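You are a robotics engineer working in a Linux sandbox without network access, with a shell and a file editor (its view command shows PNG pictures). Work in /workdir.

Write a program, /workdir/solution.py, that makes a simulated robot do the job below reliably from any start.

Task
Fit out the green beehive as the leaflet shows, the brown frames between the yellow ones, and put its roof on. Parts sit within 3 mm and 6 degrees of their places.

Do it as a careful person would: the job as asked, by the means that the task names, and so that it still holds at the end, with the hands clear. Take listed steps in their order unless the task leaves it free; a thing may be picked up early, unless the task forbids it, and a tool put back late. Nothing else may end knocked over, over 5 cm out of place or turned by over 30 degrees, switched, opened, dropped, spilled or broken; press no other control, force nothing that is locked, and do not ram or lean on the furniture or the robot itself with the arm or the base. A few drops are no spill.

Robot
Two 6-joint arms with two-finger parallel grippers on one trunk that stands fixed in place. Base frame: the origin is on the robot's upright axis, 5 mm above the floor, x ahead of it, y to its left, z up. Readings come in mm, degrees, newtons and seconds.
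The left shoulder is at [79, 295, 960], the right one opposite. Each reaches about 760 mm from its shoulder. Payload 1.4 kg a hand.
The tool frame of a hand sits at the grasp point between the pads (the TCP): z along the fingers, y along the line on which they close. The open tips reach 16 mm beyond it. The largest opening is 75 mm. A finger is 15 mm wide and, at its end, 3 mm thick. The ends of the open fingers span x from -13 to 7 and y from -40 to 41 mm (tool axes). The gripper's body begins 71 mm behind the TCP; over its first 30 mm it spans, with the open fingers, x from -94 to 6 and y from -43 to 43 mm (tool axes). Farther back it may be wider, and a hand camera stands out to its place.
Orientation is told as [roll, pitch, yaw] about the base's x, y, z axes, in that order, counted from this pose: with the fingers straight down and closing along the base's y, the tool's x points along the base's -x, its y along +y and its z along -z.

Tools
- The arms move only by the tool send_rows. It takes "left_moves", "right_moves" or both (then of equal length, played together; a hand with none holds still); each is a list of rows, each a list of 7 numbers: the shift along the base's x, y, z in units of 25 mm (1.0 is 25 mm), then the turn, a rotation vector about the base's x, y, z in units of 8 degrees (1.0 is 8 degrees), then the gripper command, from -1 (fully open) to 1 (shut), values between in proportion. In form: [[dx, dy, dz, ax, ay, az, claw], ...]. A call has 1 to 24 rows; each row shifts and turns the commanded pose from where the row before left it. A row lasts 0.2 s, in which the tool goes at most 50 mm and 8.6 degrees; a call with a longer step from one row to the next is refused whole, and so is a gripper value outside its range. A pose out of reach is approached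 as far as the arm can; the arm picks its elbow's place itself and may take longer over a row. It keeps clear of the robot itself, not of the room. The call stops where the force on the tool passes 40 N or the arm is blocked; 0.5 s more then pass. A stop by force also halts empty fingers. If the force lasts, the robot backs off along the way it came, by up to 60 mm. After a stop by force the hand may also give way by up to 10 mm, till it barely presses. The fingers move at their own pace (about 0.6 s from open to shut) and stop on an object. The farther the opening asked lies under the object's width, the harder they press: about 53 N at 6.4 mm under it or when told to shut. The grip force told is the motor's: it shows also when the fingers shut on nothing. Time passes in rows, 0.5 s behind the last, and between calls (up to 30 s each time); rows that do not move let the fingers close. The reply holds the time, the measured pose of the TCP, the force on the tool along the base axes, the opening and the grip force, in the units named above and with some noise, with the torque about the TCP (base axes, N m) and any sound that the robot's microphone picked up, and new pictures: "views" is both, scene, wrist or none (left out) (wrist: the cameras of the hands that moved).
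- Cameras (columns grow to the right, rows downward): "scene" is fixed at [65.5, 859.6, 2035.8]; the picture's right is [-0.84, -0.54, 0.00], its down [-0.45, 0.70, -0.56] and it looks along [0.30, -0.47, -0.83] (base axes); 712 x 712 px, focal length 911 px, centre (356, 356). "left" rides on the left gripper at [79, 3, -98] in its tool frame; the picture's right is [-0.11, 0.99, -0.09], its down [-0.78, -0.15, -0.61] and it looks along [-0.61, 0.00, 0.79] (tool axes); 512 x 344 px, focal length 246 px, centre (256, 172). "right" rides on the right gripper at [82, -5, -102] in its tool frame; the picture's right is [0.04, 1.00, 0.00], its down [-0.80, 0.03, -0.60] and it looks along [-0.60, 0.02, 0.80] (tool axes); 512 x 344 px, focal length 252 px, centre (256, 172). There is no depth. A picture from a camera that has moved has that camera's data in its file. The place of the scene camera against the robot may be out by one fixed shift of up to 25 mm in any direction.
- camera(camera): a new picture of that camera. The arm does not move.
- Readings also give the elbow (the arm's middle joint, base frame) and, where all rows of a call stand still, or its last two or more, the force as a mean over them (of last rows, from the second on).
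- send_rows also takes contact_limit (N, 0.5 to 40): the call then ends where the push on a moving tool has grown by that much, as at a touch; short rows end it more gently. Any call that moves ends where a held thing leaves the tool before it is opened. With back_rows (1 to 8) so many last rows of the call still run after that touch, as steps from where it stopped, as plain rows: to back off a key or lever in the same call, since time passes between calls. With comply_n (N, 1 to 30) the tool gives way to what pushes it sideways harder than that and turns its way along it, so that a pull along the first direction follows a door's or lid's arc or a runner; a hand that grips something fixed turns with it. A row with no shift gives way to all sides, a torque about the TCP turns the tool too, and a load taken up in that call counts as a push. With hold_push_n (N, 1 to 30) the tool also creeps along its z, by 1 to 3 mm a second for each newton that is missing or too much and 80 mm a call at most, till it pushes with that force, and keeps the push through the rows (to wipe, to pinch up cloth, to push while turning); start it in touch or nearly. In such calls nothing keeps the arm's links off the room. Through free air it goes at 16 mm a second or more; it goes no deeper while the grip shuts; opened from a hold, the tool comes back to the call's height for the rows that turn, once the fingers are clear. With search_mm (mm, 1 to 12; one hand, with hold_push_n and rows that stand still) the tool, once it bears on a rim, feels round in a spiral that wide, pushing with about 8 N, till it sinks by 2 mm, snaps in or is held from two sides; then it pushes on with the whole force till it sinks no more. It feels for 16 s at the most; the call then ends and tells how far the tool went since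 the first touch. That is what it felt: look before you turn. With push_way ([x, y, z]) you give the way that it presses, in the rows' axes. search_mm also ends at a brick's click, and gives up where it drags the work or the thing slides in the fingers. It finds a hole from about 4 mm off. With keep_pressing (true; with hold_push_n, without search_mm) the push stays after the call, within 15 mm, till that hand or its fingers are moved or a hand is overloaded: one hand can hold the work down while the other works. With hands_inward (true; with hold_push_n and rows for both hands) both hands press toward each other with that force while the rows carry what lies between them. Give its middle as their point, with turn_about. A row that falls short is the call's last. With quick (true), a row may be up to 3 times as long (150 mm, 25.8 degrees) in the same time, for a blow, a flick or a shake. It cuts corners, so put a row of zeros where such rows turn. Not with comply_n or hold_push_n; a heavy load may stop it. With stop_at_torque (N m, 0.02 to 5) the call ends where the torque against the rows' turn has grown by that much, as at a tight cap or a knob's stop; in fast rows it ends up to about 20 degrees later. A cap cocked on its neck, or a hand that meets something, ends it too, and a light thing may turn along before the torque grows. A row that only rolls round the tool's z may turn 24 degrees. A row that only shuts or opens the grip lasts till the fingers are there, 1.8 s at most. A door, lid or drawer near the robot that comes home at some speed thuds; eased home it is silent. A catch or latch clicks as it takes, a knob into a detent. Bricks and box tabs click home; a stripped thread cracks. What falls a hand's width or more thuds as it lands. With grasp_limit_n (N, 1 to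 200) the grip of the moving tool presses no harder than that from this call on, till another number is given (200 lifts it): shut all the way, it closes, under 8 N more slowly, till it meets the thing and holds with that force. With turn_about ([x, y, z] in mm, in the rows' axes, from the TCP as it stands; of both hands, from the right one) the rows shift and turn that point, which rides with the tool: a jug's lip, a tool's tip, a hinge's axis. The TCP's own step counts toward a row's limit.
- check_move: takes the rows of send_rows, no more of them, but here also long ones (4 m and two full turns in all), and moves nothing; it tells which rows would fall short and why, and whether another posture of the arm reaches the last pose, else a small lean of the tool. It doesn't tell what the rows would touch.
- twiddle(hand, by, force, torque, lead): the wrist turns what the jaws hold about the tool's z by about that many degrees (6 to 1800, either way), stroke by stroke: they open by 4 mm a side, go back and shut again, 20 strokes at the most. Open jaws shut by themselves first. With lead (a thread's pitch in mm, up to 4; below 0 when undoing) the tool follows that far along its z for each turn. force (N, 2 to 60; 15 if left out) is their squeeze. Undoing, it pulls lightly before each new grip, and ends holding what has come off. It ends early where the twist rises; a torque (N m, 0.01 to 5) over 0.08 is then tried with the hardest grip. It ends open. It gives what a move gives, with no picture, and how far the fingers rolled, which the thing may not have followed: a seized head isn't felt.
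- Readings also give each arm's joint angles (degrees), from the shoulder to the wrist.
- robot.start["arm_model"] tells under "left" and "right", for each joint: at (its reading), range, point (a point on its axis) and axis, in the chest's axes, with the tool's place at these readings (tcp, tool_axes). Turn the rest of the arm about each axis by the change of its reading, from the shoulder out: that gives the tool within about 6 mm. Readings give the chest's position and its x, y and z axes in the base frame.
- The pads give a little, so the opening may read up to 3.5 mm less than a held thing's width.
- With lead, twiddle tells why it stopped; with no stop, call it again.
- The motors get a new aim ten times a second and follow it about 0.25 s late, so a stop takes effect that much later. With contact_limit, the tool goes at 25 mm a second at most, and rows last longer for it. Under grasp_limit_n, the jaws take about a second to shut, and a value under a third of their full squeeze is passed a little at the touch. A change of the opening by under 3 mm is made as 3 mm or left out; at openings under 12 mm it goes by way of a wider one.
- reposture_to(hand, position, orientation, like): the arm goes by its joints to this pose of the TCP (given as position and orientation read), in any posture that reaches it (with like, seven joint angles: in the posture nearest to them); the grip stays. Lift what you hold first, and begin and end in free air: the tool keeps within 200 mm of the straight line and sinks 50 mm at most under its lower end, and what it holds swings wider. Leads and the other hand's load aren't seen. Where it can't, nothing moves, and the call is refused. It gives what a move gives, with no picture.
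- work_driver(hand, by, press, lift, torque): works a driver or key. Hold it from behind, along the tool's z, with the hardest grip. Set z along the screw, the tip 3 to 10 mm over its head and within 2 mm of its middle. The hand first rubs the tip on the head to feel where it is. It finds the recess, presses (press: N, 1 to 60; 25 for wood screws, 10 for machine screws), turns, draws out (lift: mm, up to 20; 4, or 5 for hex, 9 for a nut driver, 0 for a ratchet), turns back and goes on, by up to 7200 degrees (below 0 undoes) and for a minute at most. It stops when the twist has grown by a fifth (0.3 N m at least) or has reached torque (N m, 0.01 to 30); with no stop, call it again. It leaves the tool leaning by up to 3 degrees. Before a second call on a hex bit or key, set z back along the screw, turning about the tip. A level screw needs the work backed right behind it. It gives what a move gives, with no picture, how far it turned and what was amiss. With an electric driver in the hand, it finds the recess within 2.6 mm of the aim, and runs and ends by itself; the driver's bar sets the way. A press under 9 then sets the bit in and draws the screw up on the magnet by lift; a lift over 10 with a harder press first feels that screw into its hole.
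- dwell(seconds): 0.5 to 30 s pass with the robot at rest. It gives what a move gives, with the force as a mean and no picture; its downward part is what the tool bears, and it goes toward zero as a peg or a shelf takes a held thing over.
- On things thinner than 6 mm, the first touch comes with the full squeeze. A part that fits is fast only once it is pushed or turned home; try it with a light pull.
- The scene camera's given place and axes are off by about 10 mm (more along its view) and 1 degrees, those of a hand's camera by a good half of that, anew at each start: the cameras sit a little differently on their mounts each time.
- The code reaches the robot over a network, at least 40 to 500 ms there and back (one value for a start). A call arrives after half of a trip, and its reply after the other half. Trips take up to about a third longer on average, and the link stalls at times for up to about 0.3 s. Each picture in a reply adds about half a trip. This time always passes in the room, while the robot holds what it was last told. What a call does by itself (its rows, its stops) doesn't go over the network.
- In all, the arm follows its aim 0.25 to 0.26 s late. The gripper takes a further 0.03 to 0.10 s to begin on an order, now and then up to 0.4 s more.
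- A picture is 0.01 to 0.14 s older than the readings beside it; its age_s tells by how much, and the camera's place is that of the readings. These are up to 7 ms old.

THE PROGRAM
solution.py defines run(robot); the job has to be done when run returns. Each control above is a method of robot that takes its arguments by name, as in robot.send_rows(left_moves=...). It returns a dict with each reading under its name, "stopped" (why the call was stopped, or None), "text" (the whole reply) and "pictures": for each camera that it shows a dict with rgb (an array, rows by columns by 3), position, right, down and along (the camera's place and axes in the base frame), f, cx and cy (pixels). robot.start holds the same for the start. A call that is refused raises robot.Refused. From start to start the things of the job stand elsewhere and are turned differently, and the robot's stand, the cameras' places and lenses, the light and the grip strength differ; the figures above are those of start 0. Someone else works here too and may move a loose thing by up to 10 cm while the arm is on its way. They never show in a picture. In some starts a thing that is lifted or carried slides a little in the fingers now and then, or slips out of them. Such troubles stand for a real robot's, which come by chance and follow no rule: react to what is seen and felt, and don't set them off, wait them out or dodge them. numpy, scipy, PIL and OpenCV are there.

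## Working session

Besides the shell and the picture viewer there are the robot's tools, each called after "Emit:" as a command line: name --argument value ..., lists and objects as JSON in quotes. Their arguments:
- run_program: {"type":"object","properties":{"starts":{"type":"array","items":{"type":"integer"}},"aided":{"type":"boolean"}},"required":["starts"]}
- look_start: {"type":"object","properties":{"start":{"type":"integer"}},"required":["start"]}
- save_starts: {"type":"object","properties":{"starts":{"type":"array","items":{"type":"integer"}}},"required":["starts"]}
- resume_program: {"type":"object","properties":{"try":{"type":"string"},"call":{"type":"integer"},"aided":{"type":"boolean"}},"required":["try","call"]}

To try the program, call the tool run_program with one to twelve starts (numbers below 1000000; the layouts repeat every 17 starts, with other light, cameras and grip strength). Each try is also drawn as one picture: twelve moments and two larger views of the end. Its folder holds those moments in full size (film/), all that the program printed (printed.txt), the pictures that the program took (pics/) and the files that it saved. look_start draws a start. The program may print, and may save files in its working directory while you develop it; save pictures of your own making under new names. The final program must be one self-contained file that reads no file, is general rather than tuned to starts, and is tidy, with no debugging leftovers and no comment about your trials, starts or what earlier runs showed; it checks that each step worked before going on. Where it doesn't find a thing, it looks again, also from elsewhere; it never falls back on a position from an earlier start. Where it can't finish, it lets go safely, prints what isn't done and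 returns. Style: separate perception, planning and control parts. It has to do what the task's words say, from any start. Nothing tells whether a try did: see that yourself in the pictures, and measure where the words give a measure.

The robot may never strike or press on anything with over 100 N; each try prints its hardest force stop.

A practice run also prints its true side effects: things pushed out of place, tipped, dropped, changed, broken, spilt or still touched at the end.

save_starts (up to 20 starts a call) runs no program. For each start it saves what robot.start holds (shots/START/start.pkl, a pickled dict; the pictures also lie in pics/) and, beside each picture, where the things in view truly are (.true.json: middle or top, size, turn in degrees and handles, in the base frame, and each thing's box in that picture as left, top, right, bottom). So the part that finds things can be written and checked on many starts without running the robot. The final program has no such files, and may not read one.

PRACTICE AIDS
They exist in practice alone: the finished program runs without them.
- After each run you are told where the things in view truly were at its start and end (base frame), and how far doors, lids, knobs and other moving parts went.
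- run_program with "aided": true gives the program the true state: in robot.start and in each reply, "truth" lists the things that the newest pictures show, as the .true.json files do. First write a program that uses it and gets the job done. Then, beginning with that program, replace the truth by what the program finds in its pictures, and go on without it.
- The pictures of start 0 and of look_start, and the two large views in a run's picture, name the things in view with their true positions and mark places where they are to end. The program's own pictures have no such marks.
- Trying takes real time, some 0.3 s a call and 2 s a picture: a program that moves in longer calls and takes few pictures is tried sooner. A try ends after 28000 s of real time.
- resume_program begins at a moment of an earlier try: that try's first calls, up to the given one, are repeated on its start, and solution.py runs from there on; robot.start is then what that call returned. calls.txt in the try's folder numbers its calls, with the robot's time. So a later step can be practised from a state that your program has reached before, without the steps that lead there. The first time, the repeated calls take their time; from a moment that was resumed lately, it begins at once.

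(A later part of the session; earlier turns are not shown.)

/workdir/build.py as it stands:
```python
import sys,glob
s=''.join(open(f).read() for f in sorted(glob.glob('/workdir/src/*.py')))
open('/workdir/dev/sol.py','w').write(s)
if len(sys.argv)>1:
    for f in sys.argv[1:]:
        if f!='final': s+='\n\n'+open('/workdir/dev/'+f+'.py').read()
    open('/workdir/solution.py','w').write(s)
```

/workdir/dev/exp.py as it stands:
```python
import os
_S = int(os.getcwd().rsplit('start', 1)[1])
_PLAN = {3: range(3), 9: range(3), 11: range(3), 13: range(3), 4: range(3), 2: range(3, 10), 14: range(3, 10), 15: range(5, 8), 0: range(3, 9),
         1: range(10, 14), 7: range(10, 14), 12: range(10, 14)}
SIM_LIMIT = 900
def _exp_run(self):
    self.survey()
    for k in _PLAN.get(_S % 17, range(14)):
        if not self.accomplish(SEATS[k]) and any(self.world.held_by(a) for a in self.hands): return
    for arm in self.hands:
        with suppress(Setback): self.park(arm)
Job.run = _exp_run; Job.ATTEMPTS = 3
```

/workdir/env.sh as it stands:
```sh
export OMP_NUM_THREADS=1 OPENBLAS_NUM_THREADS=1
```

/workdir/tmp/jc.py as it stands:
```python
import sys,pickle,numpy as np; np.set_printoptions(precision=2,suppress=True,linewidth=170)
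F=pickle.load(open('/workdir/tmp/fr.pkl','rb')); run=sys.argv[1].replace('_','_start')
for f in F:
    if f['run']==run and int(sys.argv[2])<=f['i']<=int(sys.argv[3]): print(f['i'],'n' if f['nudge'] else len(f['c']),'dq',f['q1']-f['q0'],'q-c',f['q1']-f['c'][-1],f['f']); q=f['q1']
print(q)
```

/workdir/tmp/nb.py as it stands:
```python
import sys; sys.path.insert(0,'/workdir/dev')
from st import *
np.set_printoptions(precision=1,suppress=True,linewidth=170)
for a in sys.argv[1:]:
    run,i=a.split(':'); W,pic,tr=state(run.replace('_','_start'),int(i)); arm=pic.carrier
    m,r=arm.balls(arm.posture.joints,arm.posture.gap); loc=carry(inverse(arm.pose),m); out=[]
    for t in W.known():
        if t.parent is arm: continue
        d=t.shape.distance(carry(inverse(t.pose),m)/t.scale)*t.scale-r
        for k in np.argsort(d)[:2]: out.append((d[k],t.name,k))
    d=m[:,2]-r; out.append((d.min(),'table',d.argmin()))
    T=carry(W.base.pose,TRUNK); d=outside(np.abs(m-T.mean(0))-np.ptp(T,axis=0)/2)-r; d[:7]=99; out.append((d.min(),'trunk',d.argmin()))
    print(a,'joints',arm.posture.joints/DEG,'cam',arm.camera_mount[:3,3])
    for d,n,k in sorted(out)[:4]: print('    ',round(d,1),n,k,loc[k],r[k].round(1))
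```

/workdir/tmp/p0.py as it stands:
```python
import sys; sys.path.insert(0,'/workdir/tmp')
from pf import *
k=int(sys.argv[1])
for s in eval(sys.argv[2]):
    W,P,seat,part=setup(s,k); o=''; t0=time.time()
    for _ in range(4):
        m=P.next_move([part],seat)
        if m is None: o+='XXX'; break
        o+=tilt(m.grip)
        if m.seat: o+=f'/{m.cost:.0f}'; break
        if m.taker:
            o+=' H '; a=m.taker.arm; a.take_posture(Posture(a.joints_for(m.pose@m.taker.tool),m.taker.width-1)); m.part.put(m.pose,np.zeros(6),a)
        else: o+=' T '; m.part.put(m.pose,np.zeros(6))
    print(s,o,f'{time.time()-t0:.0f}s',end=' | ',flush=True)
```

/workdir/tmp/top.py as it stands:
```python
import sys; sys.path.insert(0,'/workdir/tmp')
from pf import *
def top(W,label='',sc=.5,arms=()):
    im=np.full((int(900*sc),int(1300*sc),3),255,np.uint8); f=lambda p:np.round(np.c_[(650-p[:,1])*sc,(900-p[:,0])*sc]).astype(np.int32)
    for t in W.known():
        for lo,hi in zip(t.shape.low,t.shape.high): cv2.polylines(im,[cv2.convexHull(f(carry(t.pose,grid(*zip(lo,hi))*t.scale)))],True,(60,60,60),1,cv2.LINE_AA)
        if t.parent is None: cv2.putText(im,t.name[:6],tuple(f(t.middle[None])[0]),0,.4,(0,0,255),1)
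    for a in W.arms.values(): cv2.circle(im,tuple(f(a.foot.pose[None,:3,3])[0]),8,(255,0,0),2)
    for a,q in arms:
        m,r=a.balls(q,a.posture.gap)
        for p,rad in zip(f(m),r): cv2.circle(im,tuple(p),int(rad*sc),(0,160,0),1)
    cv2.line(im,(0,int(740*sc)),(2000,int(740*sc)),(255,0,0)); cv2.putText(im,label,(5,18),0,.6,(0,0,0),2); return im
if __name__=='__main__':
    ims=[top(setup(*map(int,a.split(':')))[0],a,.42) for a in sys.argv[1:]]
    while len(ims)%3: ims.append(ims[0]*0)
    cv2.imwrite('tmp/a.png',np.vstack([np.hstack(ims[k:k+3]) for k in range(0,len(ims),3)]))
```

```bash
cd /workdir
grep -v "lined\|shifted" runs/013_start2/trace.txt | cut -c1-125 | sed -e 's/  */ /g' | awk '!/hover/' | head -75
```

```text
43 survey []
43 MOVE ('feeder', 'r24 w2 [-23.8 0.0 77.3]', 0.5, 'seat') cpu 33 sim 76 wall 216
56 before grasp [0.5 0.1 0.5 -0.2 -0.0 -0.6] gap 23.8 feede:0.79/210
59 lifted [1.0 0.2 0.0 0.1 -0.9 -0.4] gap 2.7 feede:0.79/179
70 stroke [0.5 -1.5 91.0] [-0.8 -0.3 0.0] max 92.1 hive:0.79/276 feede:0.76/173
74 stroke [0.0 -0.3 89.6] [-1.0 -0.5 0.1] max 90.9 hive:0.81/275 feede:0.75/175
79 stroke [-2.3 1.6 87.7] [-1.1 -0.3 -0.0] max 89.1 hive:0.79/282 feede:0.74/176
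85 stroke [1.1 -0.9 70.5] [-1.3 -0.8 -0.2] max 72.3 hive:0.79/294 feede:0.74/175
96 stroke [0.1 -1.1 22.6] [-1.1 -0.8 -0.2] max 24.2 hive:0.76/428 feede:0.61/137
100 stroke [-0.6 0.1 21.2] [-0.9 -0.5 -0.2] max 22.5 hive:0.73/444 feede:0.59/146
108 stroke [-0.0 -0.2 3.4] [-0.7 -0.4 0.0] max 4.3 hive:0.78/429 feede:0.54/97
110 home [-0.6 0.6 2.7] [0.2 -0.1 0.1] max 3.0 hive:0.77/408 feede:0.57/92
112 home [0.9 -0.7 1.6] [-0.4 -0.8 -0.5] max 2.4 hive:0.75/396 feede:0.64/87
114 home [0.2 -0.3 1.4] [0.2 -0.1 -0.1] max 1.7 hive:0.79/364 feede:0.60/84
118 SEATED feeder [0.9 -2.1 2.0 -0.5 -0.4 -0.2] hive:0.80/478 feede:0.62/134
118 SETBACK the feeder does not sit right
118 MOVE ('feeder', 'r24 w2 [-23.8 0.0 77.3]', 0.5, 'seat') cpu 43 sim 202 wall 328
128 before grasp [-0.5 -0.1 0.0 -0.0 -0.4 0.3] gap 24.6 hive:0.79/366 feede:0.60/99
131 lifted [-1.8 0.1 -0.2 0.2 -1.1 0.0] gap 2.7 feede:0.77/178
139 stroke [0.2 -0.7 87.8] [-1.2 -0.7 -0.0] max 89.5 hive:0.79/282 feede:0.76/180
144 stroke [0.1 -0.8 69.0] [-1.3 -0.7 -0.0] max 70.8 hive:0.78/302 feede:0.75/181
153 stroke [-0.2 -1.3 20.6] [-0.9 -0.7 -0.2] max 22.0 hive:0.74/446 feede:0.59/132
160 stroke [0.4 -1.0 3.5] [-1.3 -0.4 -0.0] max 5.1 hive:0.79/410 feede:0.54/85
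162 home [-0.0 0.5 1.7] [0.1 0.0 -0.1] max 1.7 hive:0.78/368 feede:0.55/86
166 SEATED feeder [0.4 -1.0 1.1 -0.3 -0.5 -0.3] hive:0.81/488 feede:0.66/128
166 MOVE ('float', 'r44 w13 [0.0 0.0 71.9]', 1.9, 'seat') cpu 50 sim 256 wall 387
179 before grasp [0.8 -0.5 0.8 -0.3 0.3 0.0] gap 34.6 float:0.78/113
182 lifted [-0.2 0.3 0.5 0.5 1.0 -0.1] gap 11.6 float:0.78/94
193 stroke [0.3 0.0 83.4] [-0.7 -0.7 -0.0] max 84.2 hive:0.81/314 float:0.75/90
197 home [0.3 1.2 1.2] [0.3 0.3 -0.0] max 1.6 hive:0.67/86
201 SEATED float [1.1 -1.8 1.5 -0.1 0.1 0.0] hive:0.78/324 feede:0.66/47 float:0.68/18
201 MOVE ('excluder', 'r32 w13 [-0.0 0.0 120.7]', 1.3, 'seat') cpu 54 sim 300 wall 434
214 before grasp [0.8 -0.1 -0.1 -0.1 0.6 0.1] gap 34.6 rack:0.64/161 exclu:0.71/64
217 lifted [0.4 -0.1 -0.1 0.1 0.4 0.1] gap 11.9 exclu:0.68/80
231 stroke [-0.0 -0.4 109.4] [-0.9 -0.4 -0.2] max 110.5 hive:0.81/324 exclu:0.69/86
236 stroke [-0.1 0.3 109.2] [-1.0 -0.4 -0.1] max 110.4 hive:0.82/320 exclu:0.66/86
249 stroke [-0.0 -0.2 109.0] [-1.1 -0.4 -0.0] max 110.4 hive:0.81/321 exclu:0.69/86
256 stroke [0.4 0.3 109.0] [-1.2 -0.6 0.2] max 110.4 hive:0.81/323 exclu:0.70/86
262 stroke [0.8 -2.8 109.5] [-0.7 -0.2 -0.3] max 110.3 hive:0.81/322 exclu:0.70/86
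268 stroke [0.7 2.3 107.9] [-1.2 -0.3 -0.2] max 109.3 hive:0.81/321 exclu:0.70/84
272 stroke [1.7 -3.8 109.4] [-0.7 -0.6 -0.1] max 110.2 hive:0.82/319 exclu:0.68/85
277 stroke [0.6 1.8 105.3] [-1.5 -0.5 -0.2] max 107.0 hive:0.80/324 exclu:0.69/84
283 stroke [0.9 2.1 23.9] [-0.3 -0.3 0.0] max 24.3 hive:0.80/449 float:0.35/38 exclu:0.59/62
288 stroke [0.6 1.8 23.3] [-0.2 -0.4 -0.1] max 23.5 hive:0.80/448 float:0.35/36 exclu:0.60/60
301 stroke [0.6 1.1 22.9] [0.0 -0.4 0.2] max 22.9 hive:0.80/442 float:0.43/43 exclu:0.59/54
309 stroke [0.6 1.2 3.7] [-0.0 -0.2 -0.1] max 3.7 hive:0.81/325 float:0.47/24 exclu:0.61/26
311 home [0.4 2.1 -0.2] [0.5 -0.0 -0.0] max 0.5 hive:0.76/320 exclu:0.62/18
315 SEATED excluder [0.0 -2.2 -0.4 -0.6 -0.1 -0.1] hive:0.80/483 float:0.39/43 exclu:0.79/42
315 MOVE ('brood frame', 'r36 w19 [0.0 0.0 108.8]', 1.2, 'seat') cpu 69 sim 423 wall 585
327 before grasp [-0.1 -0.3 0.3 0.0 0.3 -0.2] gap 35.1 rack:0.64/134 brood:0.75/48
330 lifted [0.0 0.3 0.3 0.3 0.2 -0.9] gap 18.9 brood:0.75/78
343 stroke [-0.6 1.1 95.3] [-0.6 -0.7 0.0] max 96.1 hive:0.81/322 brood:0.75/54
350 stroke [0.3 -0.1 23.4] [-1.0 -0.5 -0.1] max 24.6 hive:0.80/389 brood:0.75/30
359 stroke [0.6 -0.1 23.5] [-0.6 -0.2 -0.0] max 24.2 hive:0.80/394 brood:0.79/37
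370 stroke [-1.1 0.8 23.3] [-0.6 0.1 0.1] max 24.0 hive:0.81/386 brood:0.76/37
379 stroke [0.7 0.4 23.4] [-0.4 -0.2 -0.4] max 23.9 hive:0.81/375 brood:0.76/32
388 stroke [0.4 1.7 22.9] [-0.8 -0.8 0.1] max 23.9 hive:0.81/400 brood:0.74/45
401 stroke [0.7 0.7 23.3] [-0.3 -0.2 -0.3] max 23.7 hive:0.81/374 brood:0.78/34
408 stroke [-0.6 2.6 22.4] [-1.0 -0.6 0.2] max 23.6 hive:0.81/396 brood:0.74/40
421 stroke [0.3 0.4 23.4] [-0.2 -0.5 -0.4] max 23.7 hive:0.81/360 brood:0.77/27
434 stroke [0.7 0.2 23.4] [-0.2 -0.6 -0.3] max 23.7 hive:0.81/358 brood:0.77/27
435 SETBACK the brood frame does not go in
435 MOVE ('brood frame', 'r36 w20 [-0.7 2.8 110.0]', 0.6, 'seat') cpu 77 sim 552 wall 745
443 stroke [-0.2 -2.4 95.6] [-1.5 -0.4 0.0] max 97.3 hive:0.81/321 brood:0.77/71
449 stroke [1.0 0.2 93.0] [-0.9 -0.6 -0.1] max 94.2 hive:0.81/328 brood:0.78/68
456 stroke [-0.3 1.1 22.7] [-0.7 -0.6 0.1] max 23.6 hive:0.82/374 brood:0.78/35
464 stroke [0.3 1.1 22.8] [-0.5 -0.5 -0.0] max 23.5 hive:0.82/366 brood:0.77/30
472 stroke [0.2 0.8 22.8] [-0.4 -0.3 -0.2] max 23.4 hive:0.82/362 brood:0.77/30
473 caught [-0.5 1.7 24.1] [0.5 0.4 -0.2] max 24.8 hive:0.82/362 brood:0.77/30
474 SETBACK the brood frame catches on something
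474 MOVE ('brood frame', 'r36 w20 [-0.7 2.9 110.0]', 0.6, 'seat') cpu 80 sim 594 wall 800
483 stroke [0.4 -0.5 95.9] [-0.8 -0.8 -0.0] max 97.0 hive:0.81/322 brood:0.79/67
489 stroke [-0.2 -1.3 95.7] [-1.1 -0.6 -0.1] max 97.1 hive:0.81/322 brood:0.77/69
494 stroke [2.7 0.3 89.8] [-1.8 -1.2 -0.2] max 92.1 hive:0.81/334 brood:0.78/69
499 stroke [1.5 0.6 22.9] [-0.8 -0.8 -0.2] max 23.9 hive:0.82/346 brood:0.75/30
```

```bash
cd /workdir; . ./env.sh; cat tmp/bias.py; cat tmp/fr.py; python tmp/bias.py '013_*' 2>&1 | tail -50
```

```text
import sys; sys.path.insert(0,'/workdir/dev')
from st import *
for d in sorted(glob.glob('/workdir/runs/'+sys.argv[1])):
    run=d.split('/')[-1]
    if not os.path.exists(d+'/notes.pkl'): continue
    _,calls,notes,ev=load_run(run); R={}
    idx={e[0] for e in ev if e[1].startswith(('hover','stroke','home'))}
    for i in sorted(idx&set(notes)):
        st=pickle.loads(zlib.decompress(notes[i][2])); W=world_from(st); W.belief.mean=notes[i][3]; tr=calls[i][2].get('truth') or []
        E={e[0]:e[1] for e in errors(W,tr) if not isinstance(e,str)}
        held=[t for t in W.known() if isinstance(t.parent,ArmModel)]
        if held and held[0].name in E and 'hive' in E:
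            hs=[t for t in tr if t['name']=='hive box'][0]['size'][0]/246
            R.setdefault(held[0].name,[]).append(np.r_[(E[held[0].name]-E['hive'])@W['hive'].pose[:3,:3],E['hive']@W['hive'].pose[:3,:3],100*(W['hive'].scale/hs-1)])
    for n,v in R.items(): print(run,n.ljust(14),len(v),'first',v[0][:3],'mean',np.mean(v,0),'sd',np.std(v,0)[:3])
import sys,glob,pickle; sys.path.insert(0,'/workdir/dev')
from tworld import *
out=[]
for d in sorted(glob.glob('/workdir/runs/'+sys.argv[1])):
    L=pickle.load(open(d+'/log.pkl','rb')); calls=L['calls']; r0=calls[0][2]
    cmd={h:read_tool(r0,h) for h in SIDES}; q={h:read_joints(r0,h) for h in SIDES}; nud={e[0] for e in L['events'] if e[1]=='nudge'}
    for i,(n,kw,r) in enumerate(calls):
        if not isinstance(r,dict): continue
        if n=='reposture_to': cmd[kw['hand']]=read_tool({kw['hand']+'_position':np.array(kw['position']),kw['hand']+'_orientation':kw['orientation']},kw['hand']); q[kw['hand']]=read_joints(r,kw['hand'])
        if n!='send_rows': continue
        for h in SIDES:
            if h+'_moves' in kw:
                cs=[cmd[h].copy()]
                for row in kw[h+'_moves']:
                    c=cs[-1].copy(); c[:3,3]+=np.array(row[:3])*25; c[:3,:3]=Rotation.from_rotvec(np.array(row[3:6])*8*DEG).as_matrix()@c[:3,:3]; cs.append(c)
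                cmd[h]=cs[-1]; q1=read_joints(r,h)
                out.append(dict(run=d.split('/')[-1],i=i,h=h,q0=q[h]/DEG,q1=q1/DEG,c=solve_joints(np.array(cs))/DEG,nudge=i in nud,f=r[h+'_force'],t=r[h+'_torque'],gap=r[h+'_finger_gap'])); q[h]=q1
pickle.dump(out,open('/workdir/tmp/fr.pkl','wb')); print(len(out))
013_start0 feeder         25 first [-0.79 -0.73  0.58] mean [-0.38 -0.53  1.32 -1.72  3.31 -1.47 -0.04] sd [0.41 0.36 0.42]
013_start0 float          3 first [-0.49  0.01  0.22] mean [-0.03  0.77  0.27 -1.73  3.17 -0.92 -0.1 ] sd [0.37 0.54 0.25]
013_start0 excluder       53 first [0.65 0.   0.13] mean [-0.16  2.35 -0.32 -1.17  1.97 -0.67 -0.11] sd [0.82 2.18 0.76]
013_start0 brood frame    31 first [ 1.04  0.19 -1.66] mean [-0.13  2.69 -0.34 -1.07  0.96 -0.54 -0.1 ] sd [0.7  2.16 1.52]
013_start1 crown board    11 first [ 0.99  2.04 -0.91] mean [ 0.88  1.96 -1.07 -0.44  2.37 -0.33 -0.2 ] sd [0.88 0.58 0.68]
013_start1 feed bung      3 first [-0.34  0.52 -0.59] mean [-0.38  0.53 -0.37  0.28  2.2  -0.13 -0.23] sd [0.3  0.03 0.33]
013_start1 cell plug      3 first [-0.29 -0.12  0.43] mean [ 0.15  0.06  0.27 -1.15  2.87 -0.05 -0.23] sd [0.34 0.15 0.17]
013_start1 roof           7 first [1.55 0.01 0.17] mean [-0.56 -0.47  0.08  0.12  2.36 -0.17 -0.25] sd [1.55 0.5  0.35]
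013_start11 landing board  4 first [ 0.19 -0.3  -1.02] mean [ 0.44 -0.02 -0.6   2.27  1.48  0.04  0.38] sd [0.18 0.32 0.41]
013_start11 entrance slide 4 first [ 0.5  -0.85 -0.41] mean [ 0.38 -0.56 -0.4   2.23  0.9   0.11  0.39] sd [0.09 0.43 0.3 ]
013_start11 vent slide     3 first [ 0.58 -1.11 -0.51] mean [ 0.7  -0.69 -0.52  1.92  0.67  0.48  0.36] sd [0.14 0.3  0.06]
013_start12 crown board    54 first [ 1.56 -0.93  1.24] mean [ 0.44 -0.33  1.5   4.61 -0.17 -1.6   0.56] sd [0.73 0.47 0.89]
013_start13 landing board  4 first [-2.31  1.25 -0.27] mean [-1.69  1.38 -0.13  3.36  5.66  0.41 -0.45] sd [0.42 0.3  0.1 ]
013_start14 feeder         31 first [-0.69 -1.31  0.1 ] mean [-0.19 -1.09  0.55  3.63  0.33  0.83 -0.09] sd [0.48 0.5  0.65]
013_start14 float          5 first [ 0.61 -0.13 -0.89] mean [ 0.43  0.14 -0.54  3.1   0.36  0.45 -0.04] sd [0.23 0.51 0.29]
013_start14 excluder       59 first [0.04 1.71 0.68] mean [ 0.12  2.4  -0.43  3.27  0.18  0.6  -0.02] sd [0.35 0.6  0.55]
013_start15 excluder       11 first [0.4  0.74 0.39] mean [ 0.45  0.74  0.42 -3.17  2.16 -0.72 -0.12] sd [0.58 0.62 0.49]
013_start15 brood frame    33 first [-0.23  1.27  0.72] mean [-1.06  2.68 -0.41 -2.73  2.07 -0.59 -0.15] sd [0.47 0.7  0.45]
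013_start2 feeder         26 first [ 0.07 -0.07  0.75] mean [-0.39  0.01  0.67 -1.89  1.68  1.68  0.09] sd [0.41 0.6  0.39]
013_start2 float          3 first [-0.65  0.71 -0.26] mean [-0.07  1.24 -0.46 -1.58  1.66  1.51  0.15] sd [0.81 0.37 0.17]
013_start2 excluder       25 first [-0.08  1.2  -0.38] mean [-0.08  1.91 -1.1  -2.23  1.61  1.58  0.16] sd [0.33 0.31 0.41]
013_start2 brood frame    54 first [-0.44  1.61 -0.94] mean [-0.69  3.94 -1.42 -2.12  1.59  1.76  0.16] sd [0.35 0.75 0.5 ]
013_start3 landing board  2 first [ 0.16  0.34 -0.88] mean [-0.03  0.19 -0.8   4.98  2.05 -0.17 -0.19] sd [0.19 0.15 0.07]
013_start3 entrance slide 3 first [-0.61 -0.39 -0.06] mean [-0.44 -0.16 -0.16  5.21  2.11 -0.28 -0.14] sd [0.24 0.17 0.13]
013_start3 vent slide     3 first [-0.32  0.12 -0.46] mean [-0.25  0.14 -0.23  5.64  2.09 -0.39 -0.07] sd [0.11 0.1  0.19]
013_start4 landing board  4 first [-0.92  0.12 -0.17] mean [-0.88 -0.09 -0.4   7.14 -0.77 -0.31  0.44] sd [0.32 0.12 0.14]
013_start4 entrance slide 6 first [-0.34  0.8  -0.05] mean [-0.29  0.51  0.18  6.27 -1.07 -0.24  0.41] sd [0.24 0.28 0.6 ]
013_start4 vent slide     3 first [-0.15 -0.49  0.54] mean [-0.54 -0.57  0.15  7.   -0.94  0.2   0.33] sd [0.28 0.2  0.31]
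013_start7 crown board    22 first [-0.58  0.34 -0.17] mean [-1.21  0.75 -0.57 -2.26  0.97 -0.95  0.03] sd [0.42 0.51 0.58]
013_start9 landing board  7 first [-0.9   0.33 -0.9 ] mean [-0.54  0.01 -0.61 -0.08  0.19 -0.78  0.26] sd [0.36 0.29 0.29]
013_start9 entrance slide 3 first [-0.94  0.1  -1.32] mean [-0.68 -0.3  -1.07 -0.49  0.33 -0.76  0.29] sd [0.2  0.32 0.18]
013_start9 vent slide     3 first [-0.38 -0.16 -0.65] mean [-0.31 -0.06 -0.85 -0.49  0.09 -0.59  0.26] sd [0.26 0.11 0.16]
```

```bash
cd /workdir; . ./env.sh; python dev/st.py 1.5 013_2:327 013_2:337 013_2:379 013_2:249 013_12:100 013_1:$(grep -m1 "home" runs/013_start1/trace.txt | cut -d' ' -f1)
```

```text
(no output)
```

View /workdir/tmp/a.png

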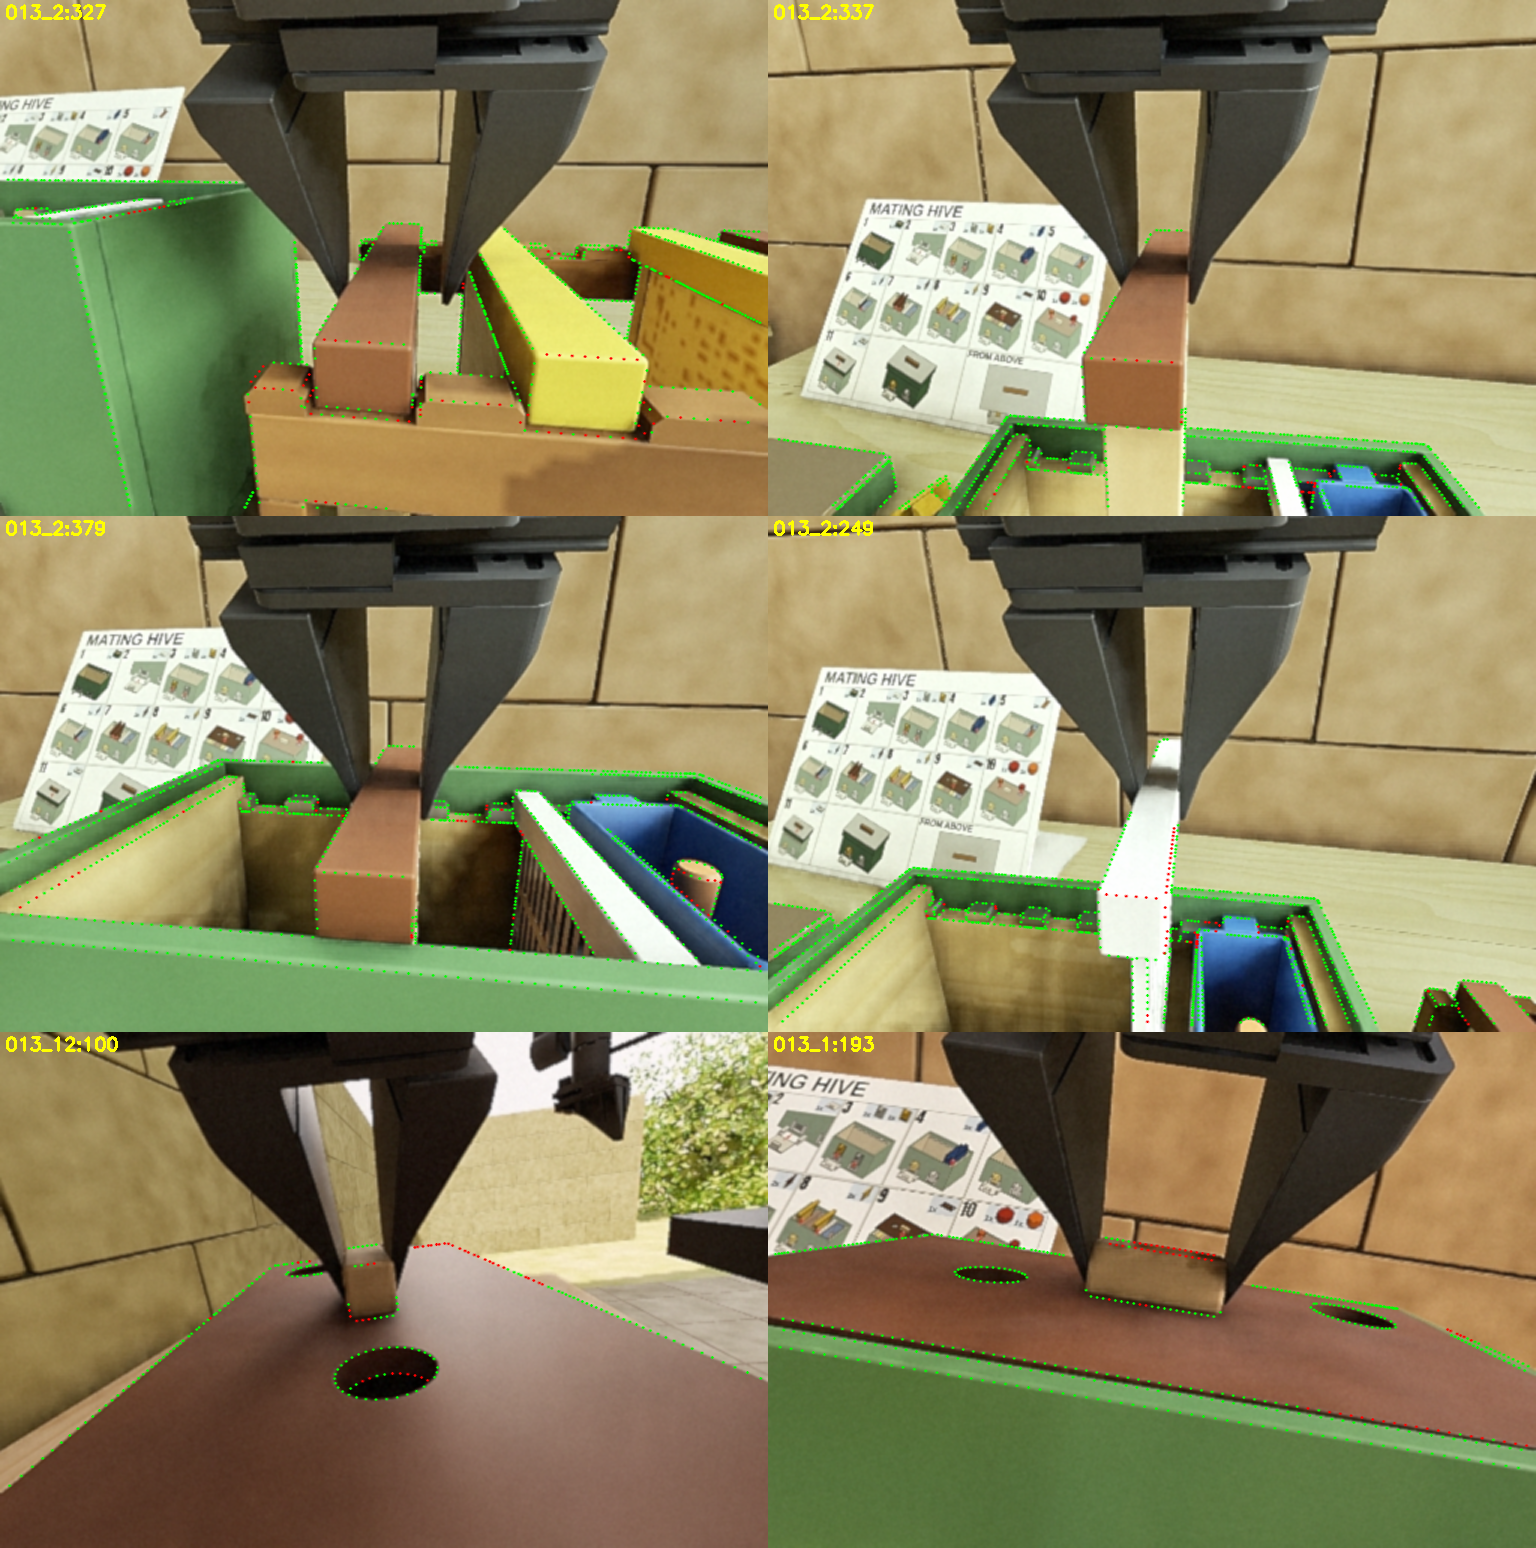

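```bash
cd /workdir; . ./env.sh
python tmp/fr.py '013_*'; python tmp/jc.py 013_2 66 84 | cut -c1-130; grep -A22 "MOVE ('roof" runs/013_start1/trace.txt | cut -c1-120 | sed -e 's/  */ /g' | head -24; grep -A9 "MOVE ('entr" runs/013_start13/trace.txt | cut -c1-120 | sed -e 's/  */ /g' | head -8
```

```text
2837
67 7 dq [ 0.4  -2.7   9.1  -7.41  0.21  0.18] q-c [-0.22  1.27  0.2   0.51 -0.39 -0.27] [3.3, -0.1, 0.0]
69 5 dq [-0.06  0.77 -0.05  0.06 -0.09 -0.09] q-c [-0.04 -0.81  0.24  0.32  0.01 -0.05] [-1.8, -0.6, -0.8]
71 5 dq [ 0.01 -0.38 -1.07  0.62 -0.02  0.01] q-c [-0.    1.58  0.33  0.22  0.11  0.11] [1.6, 0.2, -1.2]
73 5 dq [-0.05  1.25 -0.11  0.03 -0.01 -0.01] q-c [-0.02 -0.59  0.17  0.28  0.09  0.03] [-2.4, -0.4, -1.5]
75 5 dq [ 0.26 -0.63 -0.64  0.58 -0.2  -0.38] q-c [-0.28  1.83 -0.29  0.84  0.49  0.34] [1.0, 0.4, -1.6]
77 n dq [-0.08  0.12 -0.04 -0.56  0.23 -0.01] q-c [-0.06  0.69  0.25  0.55 -0.36  0.03] [-2.8, -1.0, -2.4]
78 5 dq [-0.03  1.26 -0.13  0.04 -0.1   0.01] q-c [-0.01 -0.33  0.15  0.29  0.    0.05] [-1.6, -0.3, -1.9]
80 5 dq [-0.28 -2.42  5.91 -4.08 -0.03  0.19] q-c [ 0.29  2.03 -1.11  1.57  0.16 -0.29] [3.0, 1.4, -1.2]
82 n dq [ 0.09  0.1  -0.1  -0.09 -0.4  -0.09] q-c [ 0.12  0.67  0.2   1.1   0.34 -0.05] [-0.9, 0.6, -2.0]
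83 n dq [ 0.09  0.01 -0.22  0.07  0.11 -0.02] q-c [ 0.12  0.58  0.92  0.37 -0.55  0.01] [-2.6, 0.0, -2.2]
84 5 dq [-0.04  1.3   0.04 -0.16 -0.   -0.01] q-c [-0.01 -0.43  0.32  0.08  0.11  0.02] [-2.6, -0.5, -1.9]
[ 12.67  40.3   59.04  61.34  -7.1  -22.61]
273 MOVE ('roof', 'l24 w16 [0.0 -0.0 54.1]', 14.2, 'table') cpu 74 sim 415 wall 579
285 before grasp [-0.6 0.3 -0.1 0.2 0.1 0.3] gap 39.1 roof:0.66/174
288 lifted [-1.1 -0.6 0.2 0.2 -0.0 0.4] gap 18.4 roof:0.73/156
301 MOVE ('roof', 'r64 w16 [-15.5 0.0 54.1]', 6.6, 'seat') cpu 77 sim 459 wall 629
316 before grasp [-0.6 -0.2 0.3 -0.2 0.4 0.0] gap 24.1 
319 lifted [-0.7 -0.0 0.4 0.0 0.3 -0.0] gap 18.4 
329 hover 12.9 aim [0. 0.] [0.3 -0.6 20.4] [-0.2 -0.0 -0.1] max 20.7 
332 lined [ 0.4 -0.5] [0.1 0.2 19.1] [-0.0 0.1 -0.1] max 19.3 
334 stroke [0.6 -0.8 7.7] [-0.8 -0.3 -0.1] max 9.6 
336 home [-0.3 0.6 2.2] [0.2 0.2 -0.0] max 3.0 
338 home [-1.2 0.2 2.1] [0.3 0.7 0.0] max 4.1 
340 home [-2.8 -0.3 1.5] [-0.0 1.3 0.1] max 4.5 
341 SETBACK the roof does not go home
341 MOVE ('roof', 'r64 w19 [-16.1 -0.0 53.7]', 1.7, 'seat') cpu 82 sim 529 wall 714
345 caught [1.5 -2.8 28.9] [-1.0 -0.5 0.0] max 31.4 
346 SETBACK the roof catches on something
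346 MOVE ('roof', 'r64 w19 [-16.1 -0.0 53.7]', 1.7, 'seat') cpu 83 sim 535 wall 722
352 hover 12.9 aim [0. 0.] [0.7 -0.9 19.0] [-0.6 -0.3 -0.0] max 20.5 
357 lined [ 0.2 -0.5] [-0.1 0.2 19.6] [-0.4 -0.1 -0.0] max 20.5 
359 stroke [-0.6 0.4 16.2] [-0.6 -0.1 0.1] max 17.3 
360 caught [-0.4 0.8 12.7] [-0.6 -0.1 -0.0] max 13.8 
361 SETBACK the roof catches on something
76 MOVE ('entrance slide', 'l44 w13 [0.0 -13.5 50.1]', 2.9, 'seat') cpu 42 sim 162 wall 294
85 shifted? entrance slide 2 False [0. 0. 0.]
85 shifted? float 2 False [0. 0. 0.]
85 SETBACK the entrance slide is not where it was
101 MOVE ('entrance slide', 'l44 w13 [0.0 -13.5 50.1]', 4.9, 'seat') cpu 47 sim 212 wall 332
106 shifted? roof 2 True [14. 2. -0.]
110 shifted? entrance slide 2 False [0. 0. 0.]
110 shifted? vent slide 2 True [13. 1. 0.]
```

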